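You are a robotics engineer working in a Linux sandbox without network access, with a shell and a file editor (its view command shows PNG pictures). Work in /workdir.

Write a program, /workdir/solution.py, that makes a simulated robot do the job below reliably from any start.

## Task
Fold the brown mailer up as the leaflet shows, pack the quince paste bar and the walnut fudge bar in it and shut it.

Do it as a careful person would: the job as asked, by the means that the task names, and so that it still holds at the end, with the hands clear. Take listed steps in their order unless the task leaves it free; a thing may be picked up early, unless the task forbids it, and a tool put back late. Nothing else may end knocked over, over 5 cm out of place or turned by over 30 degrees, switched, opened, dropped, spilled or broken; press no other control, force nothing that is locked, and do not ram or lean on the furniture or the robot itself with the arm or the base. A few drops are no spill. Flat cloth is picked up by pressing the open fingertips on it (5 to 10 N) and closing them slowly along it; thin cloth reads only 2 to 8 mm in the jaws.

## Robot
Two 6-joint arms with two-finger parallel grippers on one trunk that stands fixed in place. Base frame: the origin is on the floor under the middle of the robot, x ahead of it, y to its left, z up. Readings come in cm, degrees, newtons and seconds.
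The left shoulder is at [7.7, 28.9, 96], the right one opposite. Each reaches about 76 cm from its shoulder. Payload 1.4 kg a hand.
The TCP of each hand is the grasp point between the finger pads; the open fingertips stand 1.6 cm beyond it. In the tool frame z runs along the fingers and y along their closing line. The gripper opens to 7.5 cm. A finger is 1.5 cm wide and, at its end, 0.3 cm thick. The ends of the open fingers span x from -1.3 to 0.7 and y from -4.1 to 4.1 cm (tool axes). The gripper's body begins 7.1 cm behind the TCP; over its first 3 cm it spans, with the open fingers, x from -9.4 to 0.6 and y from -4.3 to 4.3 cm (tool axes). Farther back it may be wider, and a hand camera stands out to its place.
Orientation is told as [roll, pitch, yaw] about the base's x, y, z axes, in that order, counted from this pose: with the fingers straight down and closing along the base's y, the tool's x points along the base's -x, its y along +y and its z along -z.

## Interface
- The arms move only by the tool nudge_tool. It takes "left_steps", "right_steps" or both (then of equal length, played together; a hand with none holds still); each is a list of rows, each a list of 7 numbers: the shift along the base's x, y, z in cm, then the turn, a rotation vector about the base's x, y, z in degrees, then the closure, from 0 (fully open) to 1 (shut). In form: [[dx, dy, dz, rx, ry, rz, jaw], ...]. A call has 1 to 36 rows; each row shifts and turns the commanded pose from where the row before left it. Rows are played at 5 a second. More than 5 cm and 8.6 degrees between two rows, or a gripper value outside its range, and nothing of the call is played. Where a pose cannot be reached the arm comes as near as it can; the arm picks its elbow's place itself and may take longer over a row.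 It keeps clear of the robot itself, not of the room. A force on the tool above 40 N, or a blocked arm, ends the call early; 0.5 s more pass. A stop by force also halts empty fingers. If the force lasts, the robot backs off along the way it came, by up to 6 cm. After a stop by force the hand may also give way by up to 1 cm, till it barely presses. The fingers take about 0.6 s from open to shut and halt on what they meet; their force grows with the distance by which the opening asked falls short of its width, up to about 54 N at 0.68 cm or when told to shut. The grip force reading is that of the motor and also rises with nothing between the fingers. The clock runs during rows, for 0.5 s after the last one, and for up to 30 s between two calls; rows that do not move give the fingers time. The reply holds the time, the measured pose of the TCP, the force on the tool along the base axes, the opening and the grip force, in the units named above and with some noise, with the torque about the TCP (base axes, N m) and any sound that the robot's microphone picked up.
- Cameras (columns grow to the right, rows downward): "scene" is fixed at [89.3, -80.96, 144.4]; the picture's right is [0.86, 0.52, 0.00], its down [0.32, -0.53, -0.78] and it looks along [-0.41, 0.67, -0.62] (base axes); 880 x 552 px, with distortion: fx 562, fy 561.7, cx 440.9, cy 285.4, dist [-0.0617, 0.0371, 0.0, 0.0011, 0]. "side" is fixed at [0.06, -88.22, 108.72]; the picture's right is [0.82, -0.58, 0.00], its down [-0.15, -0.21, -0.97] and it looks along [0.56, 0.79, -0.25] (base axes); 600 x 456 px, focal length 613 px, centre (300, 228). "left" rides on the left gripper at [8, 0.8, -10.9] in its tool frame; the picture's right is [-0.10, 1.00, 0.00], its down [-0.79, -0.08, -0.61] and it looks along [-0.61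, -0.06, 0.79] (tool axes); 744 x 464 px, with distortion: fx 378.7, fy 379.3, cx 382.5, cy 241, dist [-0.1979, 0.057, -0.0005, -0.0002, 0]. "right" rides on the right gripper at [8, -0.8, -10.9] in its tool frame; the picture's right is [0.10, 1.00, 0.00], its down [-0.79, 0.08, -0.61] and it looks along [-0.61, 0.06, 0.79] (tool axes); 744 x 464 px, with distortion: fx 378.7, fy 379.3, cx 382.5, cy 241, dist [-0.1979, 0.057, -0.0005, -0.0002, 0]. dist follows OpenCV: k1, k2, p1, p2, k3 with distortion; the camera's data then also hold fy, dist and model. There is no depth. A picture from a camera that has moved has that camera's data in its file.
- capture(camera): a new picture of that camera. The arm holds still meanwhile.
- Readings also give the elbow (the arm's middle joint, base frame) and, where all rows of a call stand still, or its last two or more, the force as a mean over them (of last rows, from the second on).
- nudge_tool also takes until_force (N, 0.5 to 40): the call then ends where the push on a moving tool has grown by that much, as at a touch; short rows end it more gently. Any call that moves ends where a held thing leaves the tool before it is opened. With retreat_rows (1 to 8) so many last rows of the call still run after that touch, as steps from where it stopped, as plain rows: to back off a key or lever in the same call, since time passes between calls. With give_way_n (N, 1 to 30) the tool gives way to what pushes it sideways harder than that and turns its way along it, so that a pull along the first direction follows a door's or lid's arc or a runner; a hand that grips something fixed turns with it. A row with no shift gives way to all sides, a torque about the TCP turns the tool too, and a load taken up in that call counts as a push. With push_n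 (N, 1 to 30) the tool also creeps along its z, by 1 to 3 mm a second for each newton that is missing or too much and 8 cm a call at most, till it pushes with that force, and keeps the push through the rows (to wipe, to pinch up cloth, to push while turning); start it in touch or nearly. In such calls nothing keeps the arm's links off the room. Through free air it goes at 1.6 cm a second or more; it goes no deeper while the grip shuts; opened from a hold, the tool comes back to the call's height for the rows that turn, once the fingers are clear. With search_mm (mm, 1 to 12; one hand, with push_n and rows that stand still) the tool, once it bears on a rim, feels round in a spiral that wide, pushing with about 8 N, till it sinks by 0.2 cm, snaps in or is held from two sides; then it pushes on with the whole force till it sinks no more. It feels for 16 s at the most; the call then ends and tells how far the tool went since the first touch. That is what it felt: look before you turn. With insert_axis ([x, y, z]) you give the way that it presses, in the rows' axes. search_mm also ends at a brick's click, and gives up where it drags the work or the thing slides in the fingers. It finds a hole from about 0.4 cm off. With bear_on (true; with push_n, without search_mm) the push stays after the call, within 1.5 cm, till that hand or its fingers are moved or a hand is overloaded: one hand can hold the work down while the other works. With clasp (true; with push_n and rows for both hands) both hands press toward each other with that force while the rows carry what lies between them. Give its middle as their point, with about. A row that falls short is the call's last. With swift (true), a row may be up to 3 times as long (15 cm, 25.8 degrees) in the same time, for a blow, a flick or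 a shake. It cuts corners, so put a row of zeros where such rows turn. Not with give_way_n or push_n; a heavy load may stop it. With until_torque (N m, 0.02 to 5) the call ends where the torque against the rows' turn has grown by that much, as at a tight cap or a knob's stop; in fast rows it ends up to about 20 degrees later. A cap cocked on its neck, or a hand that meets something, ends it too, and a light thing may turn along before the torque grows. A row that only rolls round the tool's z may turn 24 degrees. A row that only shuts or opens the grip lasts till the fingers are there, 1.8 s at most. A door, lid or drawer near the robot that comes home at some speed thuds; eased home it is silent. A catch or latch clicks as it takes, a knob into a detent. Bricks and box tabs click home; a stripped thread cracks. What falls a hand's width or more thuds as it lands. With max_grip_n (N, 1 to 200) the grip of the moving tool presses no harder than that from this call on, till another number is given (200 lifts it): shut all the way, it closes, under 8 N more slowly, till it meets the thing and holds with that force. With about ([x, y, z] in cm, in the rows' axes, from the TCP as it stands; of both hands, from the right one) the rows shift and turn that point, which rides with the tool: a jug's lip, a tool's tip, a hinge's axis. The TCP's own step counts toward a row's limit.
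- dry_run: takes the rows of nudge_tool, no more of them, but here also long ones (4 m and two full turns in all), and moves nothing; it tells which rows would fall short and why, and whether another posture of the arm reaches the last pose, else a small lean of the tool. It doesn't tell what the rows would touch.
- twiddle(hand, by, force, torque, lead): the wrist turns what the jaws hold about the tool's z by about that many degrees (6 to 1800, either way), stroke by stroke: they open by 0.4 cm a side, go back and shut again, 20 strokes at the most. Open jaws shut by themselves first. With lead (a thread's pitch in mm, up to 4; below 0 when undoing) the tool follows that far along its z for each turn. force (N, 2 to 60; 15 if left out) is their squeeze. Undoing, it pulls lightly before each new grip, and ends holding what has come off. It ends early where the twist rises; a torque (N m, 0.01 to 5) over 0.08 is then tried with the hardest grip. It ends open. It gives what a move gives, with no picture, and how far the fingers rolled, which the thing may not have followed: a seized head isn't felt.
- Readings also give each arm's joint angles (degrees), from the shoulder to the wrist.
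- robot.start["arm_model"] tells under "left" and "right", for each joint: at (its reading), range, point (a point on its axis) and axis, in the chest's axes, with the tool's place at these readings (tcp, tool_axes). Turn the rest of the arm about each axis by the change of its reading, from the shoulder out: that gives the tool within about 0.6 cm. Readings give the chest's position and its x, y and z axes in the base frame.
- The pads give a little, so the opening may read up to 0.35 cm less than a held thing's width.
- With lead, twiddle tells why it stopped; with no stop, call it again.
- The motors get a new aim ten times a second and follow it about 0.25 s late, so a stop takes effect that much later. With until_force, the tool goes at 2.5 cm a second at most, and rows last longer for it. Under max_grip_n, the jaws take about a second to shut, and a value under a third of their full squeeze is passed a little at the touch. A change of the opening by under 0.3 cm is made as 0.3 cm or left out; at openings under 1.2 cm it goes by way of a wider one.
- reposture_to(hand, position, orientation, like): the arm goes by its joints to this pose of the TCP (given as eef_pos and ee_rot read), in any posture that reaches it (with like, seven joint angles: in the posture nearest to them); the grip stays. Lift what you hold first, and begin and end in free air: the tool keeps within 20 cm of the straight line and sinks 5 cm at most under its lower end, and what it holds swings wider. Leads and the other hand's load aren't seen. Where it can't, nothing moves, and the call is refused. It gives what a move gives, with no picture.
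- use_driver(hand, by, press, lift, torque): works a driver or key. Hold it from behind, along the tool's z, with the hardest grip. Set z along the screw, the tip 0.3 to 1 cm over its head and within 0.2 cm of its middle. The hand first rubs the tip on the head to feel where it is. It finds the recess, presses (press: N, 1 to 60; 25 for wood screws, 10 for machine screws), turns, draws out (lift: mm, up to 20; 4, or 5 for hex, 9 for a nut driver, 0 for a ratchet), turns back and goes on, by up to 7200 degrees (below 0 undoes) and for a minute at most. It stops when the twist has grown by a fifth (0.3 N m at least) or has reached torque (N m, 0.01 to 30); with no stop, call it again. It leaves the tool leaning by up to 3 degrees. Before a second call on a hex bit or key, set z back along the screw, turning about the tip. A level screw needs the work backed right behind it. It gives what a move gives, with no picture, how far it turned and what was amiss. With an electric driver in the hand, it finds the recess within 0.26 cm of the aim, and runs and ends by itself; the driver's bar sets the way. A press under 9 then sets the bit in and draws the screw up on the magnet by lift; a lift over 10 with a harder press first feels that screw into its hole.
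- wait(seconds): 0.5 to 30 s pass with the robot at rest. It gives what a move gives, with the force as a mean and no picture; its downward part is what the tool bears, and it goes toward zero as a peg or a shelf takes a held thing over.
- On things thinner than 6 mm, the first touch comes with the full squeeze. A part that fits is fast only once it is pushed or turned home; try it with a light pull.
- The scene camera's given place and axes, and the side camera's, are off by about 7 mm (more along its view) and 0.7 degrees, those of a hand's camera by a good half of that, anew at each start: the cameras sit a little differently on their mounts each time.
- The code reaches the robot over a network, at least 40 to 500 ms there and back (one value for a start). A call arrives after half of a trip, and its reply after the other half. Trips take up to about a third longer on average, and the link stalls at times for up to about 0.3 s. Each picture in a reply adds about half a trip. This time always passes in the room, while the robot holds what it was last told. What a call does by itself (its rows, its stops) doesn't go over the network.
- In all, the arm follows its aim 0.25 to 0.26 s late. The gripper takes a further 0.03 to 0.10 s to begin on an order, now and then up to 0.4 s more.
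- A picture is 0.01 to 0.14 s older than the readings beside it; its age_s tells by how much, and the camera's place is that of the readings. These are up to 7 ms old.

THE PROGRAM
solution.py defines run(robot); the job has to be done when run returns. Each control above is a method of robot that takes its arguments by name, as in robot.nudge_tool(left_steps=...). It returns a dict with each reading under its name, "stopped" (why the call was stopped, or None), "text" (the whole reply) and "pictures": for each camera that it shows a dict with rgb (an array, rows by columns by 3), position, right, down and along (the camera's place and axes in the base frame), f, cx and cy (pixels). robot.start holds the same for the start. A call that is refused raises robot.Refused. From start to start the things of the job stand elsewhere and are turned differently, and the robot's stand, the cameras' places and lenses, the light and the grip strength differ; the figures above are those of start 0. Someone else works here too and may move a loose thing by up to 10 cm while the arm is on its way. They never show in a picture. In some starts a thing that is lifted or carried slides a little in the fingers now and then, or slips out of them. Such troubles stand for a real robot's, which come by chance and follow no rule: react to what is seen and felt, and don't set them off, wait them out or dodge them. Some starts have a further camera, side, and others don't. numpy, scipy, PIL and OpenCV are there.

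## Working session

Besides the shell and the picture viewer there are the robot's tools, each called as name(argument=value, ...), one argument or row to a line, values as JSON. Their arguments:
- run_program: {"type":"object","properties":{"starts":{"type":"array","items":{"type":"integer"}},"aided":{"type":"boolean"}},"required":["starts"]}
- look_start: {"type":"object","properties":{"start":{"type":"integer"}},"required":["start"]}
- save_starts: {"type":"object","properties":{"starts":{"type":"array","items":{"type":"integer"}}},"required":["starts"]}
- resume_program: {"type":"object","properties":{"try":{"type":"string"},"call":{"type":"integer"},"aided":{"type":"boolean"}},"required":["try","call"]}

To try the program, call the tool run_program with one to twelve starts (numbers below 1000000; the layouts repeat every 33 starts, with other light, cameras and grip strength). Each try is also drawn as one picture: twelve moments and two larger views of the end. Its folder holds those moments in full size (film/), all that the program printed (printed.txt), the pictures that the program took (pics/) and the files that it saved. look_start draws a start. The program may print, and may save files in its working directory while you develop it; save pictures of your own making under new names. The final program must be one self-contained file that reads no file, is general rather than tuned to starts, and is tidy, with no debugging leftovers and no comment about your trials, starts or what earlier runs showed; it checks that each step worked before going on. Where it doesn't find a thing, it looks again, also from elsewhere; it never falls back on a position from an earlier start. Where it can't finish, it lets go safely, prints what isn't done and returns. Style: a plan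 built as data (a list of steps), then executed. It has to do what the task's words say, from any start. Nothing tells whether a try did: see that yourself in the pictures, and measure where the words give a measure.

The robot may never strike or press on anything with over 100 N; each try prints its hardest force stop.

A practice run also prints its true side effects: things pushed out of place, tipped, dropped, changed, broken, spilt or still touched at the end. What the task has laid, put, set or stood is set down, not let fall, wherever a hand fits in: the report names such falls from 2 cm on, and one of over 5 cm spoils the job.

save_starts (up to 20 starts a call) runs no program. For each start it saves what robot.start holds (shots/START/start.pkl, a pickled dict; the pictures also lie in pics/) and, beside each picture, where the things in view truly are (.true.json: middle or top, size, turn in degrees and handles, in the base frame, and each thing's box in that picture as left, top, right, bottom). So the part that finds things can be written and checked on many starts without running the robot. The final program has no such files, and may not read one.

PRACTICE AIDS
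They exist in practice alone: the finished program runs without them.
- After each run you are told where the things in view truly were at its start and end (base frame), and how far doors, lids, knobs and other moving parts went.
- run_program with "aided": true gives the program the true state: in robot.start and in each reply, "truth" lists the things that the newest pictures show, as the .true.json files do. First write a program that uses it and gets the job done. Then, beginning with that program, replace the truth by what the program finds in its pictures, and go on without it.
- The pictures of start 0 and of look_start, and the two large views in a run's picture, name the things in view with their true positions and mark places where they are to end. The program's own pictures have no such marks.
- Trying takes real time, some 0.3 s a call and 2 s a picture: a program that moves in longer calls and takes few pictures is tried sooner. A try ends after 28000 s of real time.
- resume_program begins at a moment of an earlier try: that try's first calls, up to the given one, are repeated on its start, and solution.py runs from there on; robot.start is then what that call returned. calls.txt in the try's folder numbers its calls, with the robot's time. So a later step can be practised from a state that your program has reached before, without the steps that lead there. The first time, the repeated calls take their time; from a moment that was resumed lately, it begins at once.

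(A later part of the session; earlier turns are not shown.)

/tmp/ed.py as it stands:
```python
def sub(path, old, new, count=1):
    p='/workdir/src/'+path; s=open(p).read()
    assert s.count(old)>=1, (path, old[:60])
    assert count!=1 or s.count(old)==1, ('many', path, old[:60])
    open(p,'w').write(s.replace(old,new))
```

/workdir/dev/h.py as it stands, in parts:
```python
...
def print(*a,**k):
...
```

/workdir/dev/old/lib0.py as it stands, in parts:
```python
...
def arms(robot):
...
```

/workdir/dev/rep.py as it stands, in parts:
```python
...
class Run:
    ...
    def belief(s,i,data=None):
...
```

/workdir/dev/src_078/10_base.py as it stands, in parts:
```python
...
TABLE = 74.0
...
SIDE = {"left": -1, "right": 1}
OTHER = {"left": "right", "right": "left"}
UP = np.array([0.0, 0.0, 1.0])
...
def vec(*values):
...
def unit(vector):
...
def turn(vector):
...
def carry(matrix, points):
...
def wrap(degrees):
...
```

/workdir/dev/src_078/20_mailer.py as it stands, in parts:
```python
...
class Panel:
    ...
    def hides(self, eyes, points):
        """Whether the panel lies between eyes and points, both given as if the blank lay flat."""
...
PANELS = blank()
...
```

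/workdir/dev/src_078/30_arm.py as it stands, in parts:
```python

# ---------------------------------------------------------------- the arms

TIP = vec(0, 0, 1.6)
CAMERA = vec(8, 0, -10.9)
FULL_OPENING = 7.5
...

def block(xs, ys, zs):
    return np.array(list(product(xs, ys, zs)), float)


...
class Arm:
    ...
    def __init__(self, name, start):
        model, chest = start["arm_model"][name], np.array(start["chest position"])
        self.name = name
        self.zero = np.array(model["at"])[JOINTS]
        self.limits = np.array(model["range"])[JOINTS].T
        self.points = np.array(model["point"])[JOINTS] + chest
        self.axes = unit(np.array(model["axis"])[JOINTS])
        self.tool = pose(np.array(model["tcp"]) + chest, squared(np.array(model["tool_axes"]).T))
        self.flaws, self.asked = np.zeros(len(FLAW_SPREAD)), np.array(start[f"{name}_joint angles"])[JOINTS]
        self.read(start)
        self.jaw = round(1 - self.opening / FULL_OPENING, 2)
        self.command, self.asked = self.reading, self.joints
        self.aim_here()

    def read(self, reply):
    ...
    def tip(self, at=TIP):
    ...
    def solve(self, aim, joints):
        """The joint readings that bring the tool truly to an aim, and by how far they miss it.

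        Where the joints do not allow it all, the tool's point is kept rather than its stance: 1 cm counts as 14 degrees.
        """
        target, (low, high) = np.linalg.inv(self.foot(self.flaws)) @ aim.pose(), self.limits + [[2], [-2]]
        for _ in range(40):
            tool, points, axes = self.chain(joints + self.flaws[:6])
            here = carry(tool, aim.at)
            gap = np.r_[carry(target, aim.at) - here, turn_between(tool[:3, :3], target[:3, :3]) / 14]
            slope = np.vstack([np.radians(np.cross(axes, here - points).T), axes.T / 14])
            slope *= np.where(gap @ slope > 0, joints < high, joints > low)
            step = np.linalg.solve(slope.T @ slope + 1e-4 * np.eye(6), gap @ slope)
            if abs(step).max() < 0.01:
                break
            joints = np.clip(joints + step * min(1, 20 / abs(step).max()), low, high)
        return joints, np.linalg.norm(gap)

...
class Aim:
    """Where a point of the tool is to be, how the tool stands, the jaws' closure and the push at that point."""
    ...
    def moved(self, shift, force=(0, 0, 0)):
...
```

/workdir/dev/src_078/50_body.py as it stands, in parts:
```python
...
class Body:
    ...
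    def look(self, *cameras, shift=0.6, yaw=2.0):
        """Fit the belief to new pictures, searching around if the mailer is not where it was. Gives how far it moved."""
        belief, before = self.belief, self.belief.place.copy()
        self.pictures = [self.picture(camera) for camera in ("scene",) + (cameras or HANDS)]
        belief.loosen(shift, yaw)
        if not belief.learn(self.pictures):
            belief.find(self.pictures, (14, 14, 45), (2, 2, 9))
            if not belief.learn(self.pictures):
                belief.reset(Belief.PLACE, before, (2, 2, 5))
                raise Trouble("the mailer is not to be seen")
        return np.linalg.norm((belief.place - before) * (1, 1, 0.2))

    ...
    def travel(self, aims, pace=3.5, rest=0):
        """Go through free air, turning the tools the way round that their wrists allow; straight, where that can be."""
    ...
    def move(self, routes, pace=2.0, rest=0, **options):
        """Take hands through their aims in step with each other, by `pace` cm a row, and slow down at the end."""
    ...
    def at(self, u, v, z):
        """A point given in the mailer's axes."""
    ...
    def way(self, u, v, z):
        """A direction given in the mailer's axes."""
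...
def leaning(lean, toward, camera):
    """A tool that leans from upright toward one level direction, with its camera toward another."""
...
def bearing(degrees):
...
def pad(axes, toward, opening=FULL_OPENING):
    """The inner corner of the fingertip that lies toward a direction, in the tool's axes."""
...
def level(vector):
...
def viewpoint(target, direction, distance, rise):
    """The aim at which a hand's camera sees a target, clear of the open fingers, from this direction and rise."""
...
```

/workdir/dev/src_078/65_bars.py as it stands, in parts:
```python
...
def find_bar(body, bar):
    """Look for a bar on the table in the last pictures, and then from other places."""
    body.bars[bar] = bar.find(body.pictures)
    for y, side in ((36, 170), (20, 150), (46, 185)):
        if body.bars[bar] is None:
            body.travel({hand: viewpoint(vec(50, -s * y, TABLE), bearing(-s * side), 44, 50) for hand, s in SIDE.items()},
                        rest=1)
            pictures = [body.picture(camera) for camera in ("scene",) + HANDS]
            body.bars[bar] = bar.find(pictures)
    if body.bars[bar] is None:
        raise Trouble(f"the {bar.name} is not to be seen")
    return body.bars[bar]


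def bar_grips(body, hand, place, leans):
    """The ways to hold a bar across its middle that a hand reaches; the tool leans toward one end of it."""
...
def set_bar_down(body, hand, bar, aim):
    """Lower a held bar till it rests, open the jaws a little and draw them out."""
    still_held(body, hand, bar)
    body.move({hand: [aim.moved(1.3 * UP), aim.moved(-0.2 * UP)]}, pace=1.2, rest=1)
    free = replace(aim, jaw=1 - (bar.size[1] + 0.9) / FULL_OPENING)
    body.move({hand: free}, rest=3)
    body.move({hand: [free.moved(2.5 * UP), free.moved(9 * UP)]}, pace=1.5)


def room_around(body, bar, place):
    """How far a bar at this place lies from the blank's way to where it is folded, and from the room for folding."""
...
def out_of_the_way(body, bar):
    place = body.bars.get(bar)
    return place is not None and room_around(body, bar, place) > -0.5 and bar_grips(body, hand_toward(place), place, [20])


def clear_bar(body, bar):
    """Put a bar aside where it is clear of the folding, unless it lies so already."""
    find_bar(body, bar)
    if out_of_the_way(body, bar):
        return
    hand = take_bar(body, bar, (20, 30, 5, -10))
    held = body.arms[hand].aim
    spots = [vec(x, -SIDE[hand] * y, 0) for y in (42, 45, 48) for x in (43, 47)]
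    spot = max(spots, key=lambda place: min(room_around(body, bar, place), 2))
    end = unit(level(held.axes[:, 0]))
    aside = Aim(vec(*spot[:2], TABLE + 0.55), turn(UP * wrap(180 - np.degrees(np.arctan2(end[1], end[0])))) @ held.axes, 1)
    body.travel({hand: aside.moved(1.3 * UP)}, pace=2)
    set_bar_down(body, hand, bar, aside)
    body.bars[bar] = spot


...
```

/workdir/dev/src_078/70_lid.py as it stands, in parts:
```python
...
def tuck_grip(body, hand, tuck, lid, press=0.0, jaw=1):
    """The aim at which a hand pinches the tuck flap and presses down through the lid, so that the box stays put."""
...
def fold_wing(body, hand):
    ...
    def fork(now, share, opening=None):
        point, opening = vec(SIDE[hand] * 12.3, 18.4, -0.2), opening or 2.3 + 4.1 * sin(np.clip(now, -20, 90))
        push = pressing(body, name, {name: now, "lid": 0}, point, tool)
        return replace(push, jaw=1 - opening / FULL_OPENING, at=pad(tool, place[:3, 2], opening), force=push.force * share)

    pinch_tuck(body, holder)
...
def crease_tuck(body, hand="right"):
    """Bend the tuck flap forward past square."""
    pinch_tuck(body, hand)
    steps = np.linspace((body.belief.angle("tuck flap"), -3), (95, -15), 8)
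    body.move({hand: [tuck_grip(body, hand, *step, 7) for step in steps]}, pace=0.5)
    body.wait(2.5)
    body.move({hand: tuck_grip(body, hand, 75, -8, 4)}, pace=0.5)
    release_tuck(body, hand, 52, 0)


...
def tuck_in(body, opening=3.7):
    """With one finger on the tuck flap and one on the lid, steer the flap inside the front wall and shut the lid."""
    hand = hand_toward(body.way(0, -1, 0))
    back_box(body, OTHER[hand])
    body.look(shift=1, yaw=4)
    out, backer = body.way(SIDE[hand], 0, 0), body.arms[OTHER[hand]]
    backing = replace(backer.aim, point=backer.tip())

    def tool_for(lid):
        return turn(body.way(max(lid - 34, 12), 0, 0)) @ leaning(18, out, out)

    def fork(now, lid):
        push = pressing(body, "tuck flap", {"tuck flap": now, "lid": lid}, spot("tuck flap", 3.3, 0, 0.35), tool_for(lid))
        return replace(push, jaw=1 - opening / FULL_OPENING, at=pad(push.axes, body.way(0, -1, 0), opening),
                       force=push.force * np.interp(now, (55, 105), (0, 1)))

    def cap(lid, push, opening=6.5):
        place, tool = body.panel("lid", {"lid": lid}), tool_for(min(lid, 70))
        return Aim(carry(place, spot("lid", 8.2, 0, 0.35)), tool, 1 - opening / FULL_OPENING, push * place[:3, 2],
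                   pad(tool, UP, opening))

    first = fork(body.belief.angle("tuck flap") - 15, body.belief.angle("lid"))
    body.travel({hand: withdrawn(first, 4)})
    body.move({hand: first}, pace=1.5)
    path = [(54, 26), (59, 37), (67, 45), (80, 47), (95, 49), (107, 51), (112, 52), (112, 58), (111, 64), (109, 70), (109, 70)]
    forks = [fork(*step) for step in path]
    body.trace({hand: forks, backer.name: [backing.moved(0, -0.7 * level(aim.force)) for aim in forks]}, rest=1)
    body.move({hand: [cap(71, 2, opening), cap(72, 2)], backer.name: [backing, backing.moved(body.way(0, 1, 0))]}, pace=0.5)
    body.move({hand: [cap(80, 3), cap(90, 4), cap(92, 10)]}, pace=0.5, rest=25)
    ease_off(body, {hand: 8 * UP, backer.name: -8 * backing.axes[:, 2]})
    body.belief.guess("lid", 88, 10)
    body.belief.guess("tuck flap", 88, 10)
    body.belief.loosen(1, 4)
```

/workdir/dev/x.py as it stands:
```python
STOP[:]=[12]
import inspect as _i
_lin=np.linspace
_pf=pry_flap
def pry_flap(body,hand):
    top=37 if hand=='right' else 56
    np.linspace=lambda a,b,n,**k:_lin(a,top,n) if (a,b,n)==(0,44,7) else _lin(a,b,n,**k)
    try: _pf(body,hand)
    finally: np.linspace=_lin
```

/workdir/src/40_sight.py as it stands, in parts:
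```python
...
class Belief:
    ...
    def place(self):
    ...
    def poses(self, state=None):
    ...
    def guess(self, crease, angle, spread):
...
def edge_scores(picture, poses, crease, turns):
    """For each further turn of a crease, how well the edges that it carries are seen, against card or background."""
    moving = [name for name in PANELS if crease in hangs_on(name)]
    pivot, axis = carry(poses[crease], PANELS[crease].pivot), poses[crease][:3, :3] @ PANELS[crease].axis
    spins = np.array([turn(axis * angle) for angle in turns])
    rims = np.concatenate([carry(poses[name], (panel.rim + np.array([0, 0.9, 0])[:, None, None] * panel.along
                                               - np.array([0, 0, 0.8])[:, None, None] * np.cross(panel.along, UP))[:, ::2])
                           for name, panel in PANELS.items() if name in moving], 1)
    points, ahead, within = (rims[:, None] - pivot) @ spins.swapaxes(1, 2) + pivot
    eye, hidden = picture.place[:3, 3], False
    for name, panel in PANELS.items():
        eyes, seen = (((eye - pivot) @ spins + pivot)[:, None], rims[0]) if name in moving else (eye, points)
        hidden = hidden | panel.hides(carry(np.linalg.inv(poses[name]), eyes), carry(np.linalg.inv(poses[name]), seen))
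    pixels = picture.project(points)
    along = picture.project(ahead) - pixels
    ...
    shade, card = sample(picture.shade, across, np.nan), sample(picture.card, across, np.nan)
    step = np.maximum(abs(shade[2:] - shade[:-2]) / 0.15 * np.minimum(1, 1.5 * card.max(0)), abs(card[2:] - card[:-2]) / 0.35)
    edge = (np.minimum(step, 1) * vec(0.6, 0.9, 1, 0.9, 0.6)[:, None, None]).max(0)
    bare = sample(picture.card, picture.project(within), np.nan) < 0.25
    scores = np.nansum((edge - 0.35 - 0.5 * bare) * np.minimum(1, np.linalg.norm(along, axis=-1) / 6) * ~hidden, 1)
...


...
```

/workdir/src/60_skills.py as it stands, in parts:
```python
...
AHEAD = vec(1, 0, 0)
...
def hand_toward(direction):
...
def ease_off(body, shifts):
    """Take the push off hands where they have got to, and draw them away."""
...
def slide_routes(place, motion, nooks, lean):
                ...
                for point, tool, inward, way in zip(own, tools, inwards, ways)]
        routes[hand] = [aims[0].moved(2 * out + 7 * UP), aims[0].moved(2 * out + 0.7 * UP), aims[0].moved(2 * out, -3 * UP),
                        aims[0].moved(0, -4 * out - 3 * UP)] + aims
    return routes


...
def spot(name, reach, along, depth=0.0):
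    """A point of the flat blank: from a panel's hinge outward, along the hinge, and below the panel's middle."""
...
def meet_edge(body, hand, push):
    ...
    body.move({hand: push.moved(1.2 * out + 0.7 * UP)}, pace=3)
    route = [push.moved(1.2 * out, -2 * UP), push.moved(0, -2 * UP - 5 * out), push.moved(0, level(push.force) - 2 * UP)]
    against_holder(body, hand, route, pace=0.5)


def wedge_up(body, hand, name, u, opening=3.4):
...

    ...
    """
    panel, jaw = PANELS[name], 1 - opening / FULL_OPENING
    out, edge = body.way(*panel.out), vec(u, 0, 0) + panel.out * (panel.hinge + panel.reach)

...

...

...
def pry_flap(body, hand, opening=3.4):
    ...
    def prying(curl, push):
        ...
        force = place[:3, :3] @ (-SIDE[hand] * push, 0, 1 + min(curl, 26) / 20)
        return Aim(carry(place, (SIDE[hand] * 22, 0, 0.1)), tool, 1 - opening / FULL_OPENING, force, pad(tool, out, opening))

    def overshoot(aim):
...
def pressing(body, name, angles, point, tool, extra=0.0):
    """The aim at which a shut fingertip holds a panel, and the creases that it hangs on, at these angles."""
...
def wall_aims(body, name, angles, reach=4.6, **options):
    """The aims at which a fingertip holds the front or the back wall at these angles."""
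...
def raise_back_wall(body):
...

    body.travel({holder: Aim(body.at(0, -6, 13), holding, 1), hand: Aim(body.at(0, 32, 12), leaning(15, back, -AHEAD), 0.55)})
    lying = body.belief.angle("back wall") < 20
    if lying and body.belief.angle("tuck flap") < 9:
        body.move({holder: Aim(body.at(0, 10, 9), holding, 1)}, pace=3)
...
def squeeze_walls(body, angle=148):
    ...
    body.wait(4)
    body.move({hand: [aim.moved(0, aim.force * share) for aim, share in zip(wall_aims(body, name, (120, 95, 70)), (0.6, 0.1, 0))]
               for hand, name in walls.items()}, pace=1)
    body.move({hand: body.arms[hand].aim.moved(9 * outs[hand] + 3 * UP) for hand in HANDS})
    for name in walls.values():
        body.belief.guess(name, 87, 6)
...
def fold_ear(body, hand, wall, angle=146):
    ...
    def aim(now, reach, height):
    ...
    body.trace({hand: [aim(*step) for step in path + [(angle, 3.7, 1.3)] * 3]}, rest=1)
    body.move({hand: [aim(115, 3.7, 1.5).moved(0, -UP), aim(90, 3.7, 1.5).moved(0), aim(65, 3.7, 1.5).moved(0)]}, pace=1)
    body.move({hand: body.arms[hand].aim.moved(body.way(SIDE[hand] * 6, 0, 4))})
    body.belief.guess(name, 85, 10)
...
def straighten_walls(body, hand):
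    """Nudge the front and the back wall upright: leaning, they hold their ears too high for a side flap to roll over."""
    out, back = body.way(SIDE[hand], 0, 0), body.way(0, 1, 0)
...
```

```bash
cd /workdir && python3 - <<'E'
exec(open('/tmp/ed.py').read())
sub('70_lid.py','''(95, -15), 8)
    body.move({hand: [tuck_grip(body, hand, *step, 7) for step in steps]}, pace=0.5)''','''(95, -15), 26)
    body.move({hand: [tuck_grip(body, hand, *step, 5.5) for step in steps]}, pace=0.5)''')
sub('70_lid.py','''    ease_off(body, {hand: 8 * UP, backer.name: -8 * backing.axes[:, 2]})
    body.belief.guess("lid", 88, 10)
    body.belief.guess("tuck flap", 88, 10)
''','''    home = arm.tip(arm.aim.at)[2] < arm.aim.point[2] + 0.9
    for name, angle in (("lid", 91 if home else 65), ("tuck flap", 88 if home else 100)):
        body.belief.guess(name, angle, 1.5 if home else 12)
    ease_off(body, {hand: 8 * UP, backer.name: -8 * backing.axes[:, 2]})
''')
sub('70_lid.py','''    out, backer = body.way(SIDE[hand], 0, 0), body.arms[OTHER[hand]]
''','''    out, arm, backer = body.way(SIDE[hand], 0, 0), body.arms[hand], body.arms[OTHER[hand]]
''')
E
grep -a -h -E "tuck_in.*lid=9[0-9]" runs/07[78]_start*/log.txt | cut -c1-110; cat src/*.py > /tmp/all.py; python3 -m pyflakes /tmp/all.py 2>&1 | head; awk 'length>120{print FILENAME": "FNR": "length}' src/*.py; python3 - <<'E'
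import ast,re
s=open('/tmp/all.py').read(); t=ast.parse(s)
names=set()
for n in ast.walk(t):
    if isinstance(n,(ast.FunctionDef,ast.ClassDef)): names.add(n.name)
    if isinstance(n,ast.Name) and isinstance(n.ctx,ast.Store): names.add(n.id)
    if isinstance(n,ast.Attribute) and isinstance(n.ctx,ast.Store): names.add(n.attr)
    if isinstance(n,ast.alias): names.add(n.asname or n.name)
print([n for n in names if len(re.findall(r'\b'+re.escape(n)+r'\b',s))<2])
for f in ast.walk(t):
    if isinstance(f,ast.FunctionDef):
        loads={n.id for n in ast.walk(f) if isinstance(n,ast.Name) and isinstance(n.ctx,ast.Load)}
        st={n.id for n in ast.walk(f) if isinstance(n,ast.Name) and isinstance(n.ctx,ast.Store)}|{a.arg for a in f.args.args}
        if st-loads-{'_','self'}: print(f.name,st-loads-{'_','self'})
E
```

```text
  528 tuck_in r(0.4 -2.5 6.5)e(0.4 0.2 0.3)F(3 -3 13) lid=92 tuck=88
  543 tuck_in r(0.4 -2.5 6.4)F(1 -2 12) lid=92 tuck=88
  516 tuck_in r(0.3 -2.6 6.5)e(0.3 0.1 0.4)F(2 -4 15) lid=92 tuck=88
  523 tuck_in r(0.5 -2.7 6.5)e(0.5 0.1 0.5)F(1 -1 12) lid=92 tuck=88
  522 tuck_in r(0.1 -2.8 6.5)F(2 -3 15) lid=92 tuck=88
  494 tuck_in l(-0.1 -2.8 6.5)F(-1 -3 15) lid=92 tuck=88
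  521 tuck_in r(0.4 -2.7 6.4)e(0.4 -0.0 0.3)F(-0 -1 12) lid=91 tuck=88
  515 tuck_in r(0.2 -2.7 6.5)F(1 -1 12) lid=91 tuck=88
  513 tuck_in r(0.4 -3.1 6.3)e(0.4 -0.4 0.2)F(1 -2 15) lid=92 tuck=88
  579 tuck_in r(0.4 -2.6 6.5)F(2 -3 13) lid=92 tuck=88 Rwing=89
  603 tuck_in l(-0.3 -2.4 6.3)F(-3 -3 14) lid=92 tuck=88
  543 tuck_in l(-0.5 -2.9 6.5)e(-0.5 -0.2 0.3)F(-2 -2 14) lid=92 tuck=88
  570 tuck_in r(0.5 -2.6 6.5)e(0.5 0.1 0.4)F(1 -3 13) lid=92 tuck=88
  493 tuck_in r(0.4 -2.8 6.5)e(0.4 -0.1 0.3)F(-0 -1 13) lid=92 tuck=88
python3.13: No module named pyflakes
src/30_arm.py: 94: 121
src/40_sight.py: 308: 123
src/40_sight.py: 319: 126
src/50_body.py: 33: 121
src/60_skills.py: 53: 124
src/60_skills.py: 121: 121
src/60_skills.py: 160: 125
src/60_skills.py: 247: 126
src/60_skills.py: 285: 129
src/60_skills.py: 353: 121
src/60_skills.py: 393: 121
src/65_bars.py: 61: 122
src/65_bars.py: 156: 122
src/65_bars.py: 169: 123
src/70_lid.py: 42: 123
src/70_lid.py: 100: 122
src/70_lid.py: 112: 127
src/70_lid.py: 115: 124
['__post_init__', 'run']
```

```bash
cd /workdir && python3 - <<'E'
exec(open('/tmp/ed.py').read())
sub('30_arm.py','''Where the joints do not allow it all, the tool's point is kept rather than its stance: 1 cm counts as 14 degrees.''','''Where the joints do not allow all, the tool's point is kept rather than its stance: 1 cm counts as 14 degrees.''')
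sub('40_sight.py','''        hidden = hidden | panel.hides(carry(np.linalg.inv(poses[name]), eyes), carry(np.linalg.inv(poses[name]), seen))''','''        flatten = np.linalg.inv(poses[name])
        hidden = hidden | panel.hides(carry(flatten, eyes), carry(flatten, seen))''')
sub('40_sight.py','''    rims = np.concatenate([carry(poses[name], (panel.rim + np.array([0, 0.9, 0])[:, None, None] * panel.along
                                               - np.array([0, 0, 0.8])[:, None, None] * np.cross(panel.along, UP))[:, ::2])
                           for name, panel in PANELS.items() if name in moving], 1)
''','''    rims = np.concatenate([carry(poses[name], panel.rim + [0 * panel.along, 0.9 * panel.along,
                                                           0.8 * np.cross(UP, panel.along)])[:, ::2]
                           for name, panel in PANELS.items() if name in moving], 1)
''')
sub('40_sight.py','''    step = np.maximum(abs(shade[2:] - shade[:-2]) / 0.15 * np.minimum(1, 1.5 * card.max(0)), abs(card[2:] - card[:-2]) / 0.35)
''','''    step = np.maximum(abs(shade[2:] - shade[:-2]) / 0.15 * np.minimum(1, 1.5 * card.max(0)),
                      abs(card[2:] - card[:-2]) / 0.35)
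''')
sub('50_body.py','''"""Fit the belief to new pictures, searching around if the mailer is not where it was. Gives how far it moved."""''','''"""Fit the belief to new pictures, searching if the mailer is not where it was. Gives how far it moved."""''')
sub('60_skills.py','''        routes[hand] = [aims[0].moved(2 * out + 7 * UP), aims[0].moved(2 * out + 0.7 * UP), aims[0].moved(2 * out, -3 * UP),
                        aims[0].moved(0, -4 * out - 3 * UP)] + aims
''','''        routes[hand] = [aims[0].moved(2 * out + 7 * UP), aims[0].moved(2 * out + 0.7 * UP),
                        aims[0].moved(2 * out, -3 * UP), aims[0].moved(0, -4 * out - 3 * UP)] + aims
''')
sub('60_skills.py','''    route = [push.moved(1.2 * out, -2 * UP), push.moved(0, -2 * UP - 5 * out), push.moved(0, level(push.force) - 2 * UP)]
''','''    route = [push.moved(1.2 * out, -2 * UP), push.moved(0, -2 * UP - 5 * out),
             push.moved(0, level(push.force) - 2 * UP)]
''')
sub('60_skills.py','''        return Aim(carry(place, (SIDE[hand] * 22, 0, 0.1)), tool, 1 - opening / FULL_OPENING, force, pad(tool, out, opening))
''','''        return Aim(carry(place, (SIDE[hand] * 22, 0, 0.1)), tool, closure(opening), force, pad(tool, out, opening))
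''')
sub('60_skills.py','''    body.travel({holder: Aim(body.at(0, -6, 13), holding, 1), hand: Aim(body.at(0, 32, 12), leaning(15, back, -AHEAD), 0.55)})
''','''    body.travel({holder: Aim(body.at(0, -6, 13), holding, 1),
                 hand: Aim(body.at(0, 32, 12), leaning(15, back, -AHEAD), 0.55)})
''')
sub('60_skills.py','''    body.move({hand: [aim.moved(0, aim.force * share) for aim, share in zip(wall_aims(body, name, (120, 95, 70)), (0.6, 0.1, 0))]
               for hand, name in walls.items()}, pace=1)
''','''    body.move({hand: [aim.moved(0, aim.force * share)
                      for aim, share in zip(wall_aims(body, name, (120, 95, 70)), (0.6, 0.1, 0))]
               for hand, name in walls.items()}, pace=1)
''')
sub('60_skills.py','''    body.move({hand: [aim(115, 3.7, 1.5).moved(0, -UP), aim(90, 3.7, 1.5).moved(0), aim(65, 3.7, 1.5).moved(0)]}, pace=1)
''','''    body.move({hand: [aim(now, 3.7, 1.5).moved(0, -push * UP) for now, push in ((115, 1), (90, 0), (65, 0))]}, pace=1)
''')
sub('60_skills.py','''"""Nudge the front and the back wall upright: leaning, they hold their ears too high for a side flap to roll over."""''','''"""Nudge the front and the back wall upright: leaning, they hold their ears too high for a flap to roll over."""''')
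sub('65_bars.py','''            body.travel({hand: viewpoint(vec(50, -s * y, TABLE), bearing(-s * side), 44, 50) for hand, s in SIDE.items()},
                        rest=1)
''','''            body.travel({hand: viewpoint(vec(50, -s * y, TABLE), bearing(-s * side), 44, 50)
                         for hand, s in SIDE.items()}, rest=1)
''')
sub('65_bars.py','''    return place is not None and room_around(body, bar, place) > -0.5 and bar_grips(body, hand_toward(place), place, [20])
''','''    if place is None or room_around(body, bar, place) < -0.5:
        return False
    return bool(bar_grips(body, hand_toward(place), place, [20]))
''')
sub('65_bars.py','''    end = unit(level(held.axes[:, 0]))
    aside = Aim(vec(*spot[:2], TABLE + 0.55), turn(UP * wrap(180 - np.degrees(np.arctan2(end[1], end[0])))) @ held.axes, 1)
''','''    heading = np.degrees(np.arctan2(held.axes[1, 0], held.axes[0, 0]))
    aside = Aim(vec(*spot[:2], TABLE + 0.55), turn(UP * wrap(180 - heading)) @ held.axes, 1)
''')
sub('70_lid.py','''        return replace(push, jaw=1 - opening / FULL_OPENING, at=pad(tool, place[:3, 2], opening), force=push.force * share)
''','''        return replace(push, jaw=closure(opening), at=pad(tool, place[:3, 2], opening), force=push.force * share)
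''')
sub('70_lid.py','''        push = pressing(body, "tuck flap", {"tuck flap": now, "lid": lid}, spot("tuck flap", 3.3, 0, 0.35), tool_for(lid))
''','''        angles = {"tuck flap": now, "lid": lid}
        push = pressing(body, "tuck flap", angles, spot("tuck flap", 3.3, 0, 0.35), tool_for(lid))
''')
sub('70_lid.py','''    path = [(54, 26), (59, 37), (67, 45), (80, 47), (95, 49), (107, 51), (112, 52), (112, 58), (111, 64), (109, 70), (109, 70)]
    forks = [fork(*step) for step in path]
''','''    forks = [fork(*step) for step in ((54, 26), (59, 37), (67, 45), (80, 47), (95, 49), (107, 51), (112, 52),
                                      (112, 58), (111, 64), (109, 70), (109, 70))]
''')
sub('70_lid.py','''    body.move({hand: [cap(71, 2, opening), cap(72, 2)], backer.name: [backing, backing.moved(body.way(0, 1, 0))]}, pace=0.5)
''','''    body.move({hand: [cap(71, 2, opening), cap(72, 2)], backer.name: [backing, backing.moved(body.way(0, 1, 0))]},
              pace=0.5)
''')
sub('30_arm.py','''def block(xs, ys, zs):''','''def closure(opening):
    return 1 - opening / FULL_OPENING


def block(xs, ys, zs):''')
import re,glob
for f in glob.glob('src/*.py'):
    s=open(f).read()
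    s2=s.replace('1 - opening / FULL_OPENING','closure(opening)').replace('1 - self.opening / FULL_OPENING','closure(self.opening)').replace('1 - (bar.size[1] + 0.9) / FULL_OPENING','closure(bar.size[1] + 0.9)').replace('def closure(opening):\n    return closure(opening)','def closure(opening):\n    return 1 - opening / FULL_OPENING')
    open(f,'w').write(s2)
sub('20_mailer.py' if False else '30_arm.py','''
# ---------------------------------------------------------------- the arms''','''

# ---------------------------------------------------------------- the arms''')
E
awk 'length>120{print FILENAME": "FNR": "length}' src/*.py; cat src/*.py | grep -n -B3 "^# -----" | grep -v "^--" | cut -c1-60 | awk '{printf "%s|", $0} /# ----/{print ""}' | cut -c1-200; echo > dev/x.py; dev/go.sh; python3 dev/dry.py 0 1 24; FROM=10 LIM=7 python3 dev/t_fit.py 78_4 | tail -2 | cut -c1-200
```

```text
32-    """A move was not begun, because a hand cannot follow|33-|34-|35:# -------------------------------------------------------|
92-    cv2.fillPoly(mask, [np.round(pixels * 4).astype(np.in|93-|94-|95:# -------------------------------------------------------|
186-               for panel in PANELS.values())|187-|188-|189:# ------------------------------------------------------|
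345-|346-|347-|348:# ------------------------------------------------------|
697-    return vec(x + columns[rows <= rows.min() + 2].mean(|698-|699-|700:# ------------------------------------------------------|
903-    return Aim(target + distance * (cos(rise) * directio|904-|905-|906:# ------------------------------------------------------|
950-            body.look()|951-    body.done.add("survey")|952-|953:# ------------------------------------------------------|
1478-            belief.guess(name, 87, 2.5)|1479-|1480-|1481:# -----------------------------------------------------|
1683-    seen_in_box(body, bar, hand)|1684-|1685-|1686:# -----------------------------------------------------|
1806-    body.belief.loosen(1, 4)|1807-|1808-|1809:# -----------------------------------------------------|
0 636 s 103 looks The mailer is folded, packed and shut.
1 654 s 105 looks The mailer is folded, packed and shut.
24 671 s 117 looks The mailer is folded, packed and shut.
16 looks 1.0s each new [np.int64(8), np.int64(3), np.int64(0)] old [np.int64(8), np.int64(3), np.int64(0)] place rms [0.2, 0.23, 0.57]
```

```bash
cd /workdir; head -5 src/60_skills.py; echo ......; tail -5 src/30_arm.py | cat -A | cut -c1-100; echo ......; head -5 src/40_sight.py | cat -A | cut -c1-100; for f in src/*.py; do echo "== $f $(wc -l < $f)"; head -3 $f | cat -A | cut -c1-80; tail -2 $f | cat -A | cut -c1-80; done
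```

```text
# ---------------------------------------------------------------- handling the card

FIN = vec(-1.8, 0, 0.45)        # a point on the sloping edge of the fingers, on the side away from the camera
# Pairs of places on the blank's rim between which two fingertips can hold it, in both orders and on both halves:
......
                   mix(self.jaw, other.jaw), mix(self.force, other.force), other.at)$
$
    def moved(self, shift, force=(0, 0, 0)):$
        return replace(self, point=self.point + shift, force=vec(*force))$
$
......
$
$
# ---------------------------------------------------------------- seeing$
$
# How a colour differs from the table's: the rise of its warmth, and the rise and fall of its greenn
== src/10_base.py 93
"""Fold the brown mailer, pack the two bars in it and shut it.$
$
Lengths are in cm, angles in degrees, forces in N. The mailer's own axes are u (
    cv2.fillPoly(mask, [np.round(pixels * 4).astype(np.int32)], 1, shift=2)$
$
== src/20_mailer.py 93
$
# ---------------------------------------------------------------- the mailer$
$
    return any(cv2.pointPolygonTest(panel.rim[:, :2].astype(np.float32), tuple(p
               for panel in PANELS.values())$
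== src/30_arm.py 159
$
$
# ---------------------------------------------------------------- the arms$
        return replace(self, point=self.point + shift, force=vec(*force))$
$
== src/40_sight.py 353
$
$
# ---------------------------------------------------------------- seeing$
    return vec(x + columns[rows <= rows.min() + 2].mean(), y + rows.min() - 0.5)
$
== src/50_body.py 205
$
# ---------------------------------------------------------------- moving$
$
    tool = leaning(70 - rise, direction, direction)$
    return Aim(target + distance * (cos(rise) * direction + sin(rise) * UP) + to
== src/55_looking.py 48
$
$
# ---------------------------------------------------------------- looking round
            body.look()$
    body.done.add("survey")$
== src/60_skills.py 527
$
# ---------------------------------------------------------------- handling the 
$
        for name in ("front wall", "back wall"):$
            belief.guess(name, 87, 2.5)$
== src/65_bars.py 205
$
$
# ---------------------------------------------------------------- handling the 
    body.move({hand: body.arms[hand].aim.moved(body.way(SIDE[hand] * 3, -2, 4))}
    seen_in_box(body, bar, hand)$
== src/70_lid.py 123
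$
$
# ---------------------------------------------------------------- shutting the 
    ease_off(body, {hand: 8 * UP, backer.name: -8 * backing.axes[:, 2]})$
    body.belief.loosen(1, 4)$
== src/80_plan.py 92
$
$
# ---------------------------------------------------------------- the plan$
        return$
    print("The mailer is folded, packed and shut.")$
```

```bash
cd /workdir; python3 - <<'E'
import glob
fs=sorted(glob.glob('src/*.py'))
for i,f in enumerate(fs):
    t=open(f).read().strip('\n')+'\n'
    if i: t='\n\n'+t
    open(f,'w').write(t)
E
cat src/*.py > solution.py; python3 -m py_compile solution.py && wc solution.py; grep -n -B4 "^# -----" solution.py | head -80; cp solution.py dev/clean_081.py
```

```text
 1898 11505 93977 solution.py
31-class OutOfReach(Trouble):
32-    """A move was not begun, because a hand cannot follow it."""
33-
34-
35:# ---------------------------------------------------------------- geometry
--
91-def fill(mask, pixels):
92-    cv2.fillPoly(mask, [np.round(pixels * 4).astype(np.int32)], 1, shift=2)
93-
94-
95:# ---------------------------------------------------------------- the mailer
--
185-    return any(cv2.pointPolygonTest(panel.rim[:, :2].astype(np.float32), tuple(point[:2]), True) > -0.8
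186-               for panel in PANELS.values())
187-
188-
189:# ---------------------------------------------------------------- the arms
--
343-    def moved(self, shift, force=(0, 0, 0)):
344-        return replace(self, point=self.point + shift, force=vec(*force))
345-
346-
347:# ---------------------------------------------------------------- seeing
--
695-        return None
696-    return vec(x + columns[rows <= rows.min() + 2].mean(), y + rows.min() - 0.5)
697-
698-
699:# ---------------------------------------------------------------- moving
--
901-    tool = leaning(70 - rise, direction, direction)
902-    return Aim(target + distance * (cos(rise) * direction + sin(rise) * UP) + tool @ (TIP - CAMERA), tool, 0)
903-
904-
905:# ---------------------------------------------------------------- looking round
--
949-            body.look()
950-    body.done.add("survey")
951-
952-
953:# ---------------------------------------------------------------- handling the card
--
1477-        for name in ("front wall", "back wall"):
1478-            belief.guess(name, 87, 2.5)
1479-
1480-
1481:# ---------------------------------------------------------------- handling the bars
--
1682-    body.move({hand: body.arms[hand].aim.moved(body.way(SIDE[hand] * 3, -2, 4))})
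1683-    seen_in_box(body, bar, hand)
1684-
1685-
1686:# ---------------------------------------------------------------- shutting the lid
--
1805-    ease_off(body, {hand: 8 * UP, backer.name: -8 * backing.axes[:, 2]})
1806-    body.belief.loosen(1, 4)
1807-
1808-
1809:# ---------------------------------------------------------------- the plan
```

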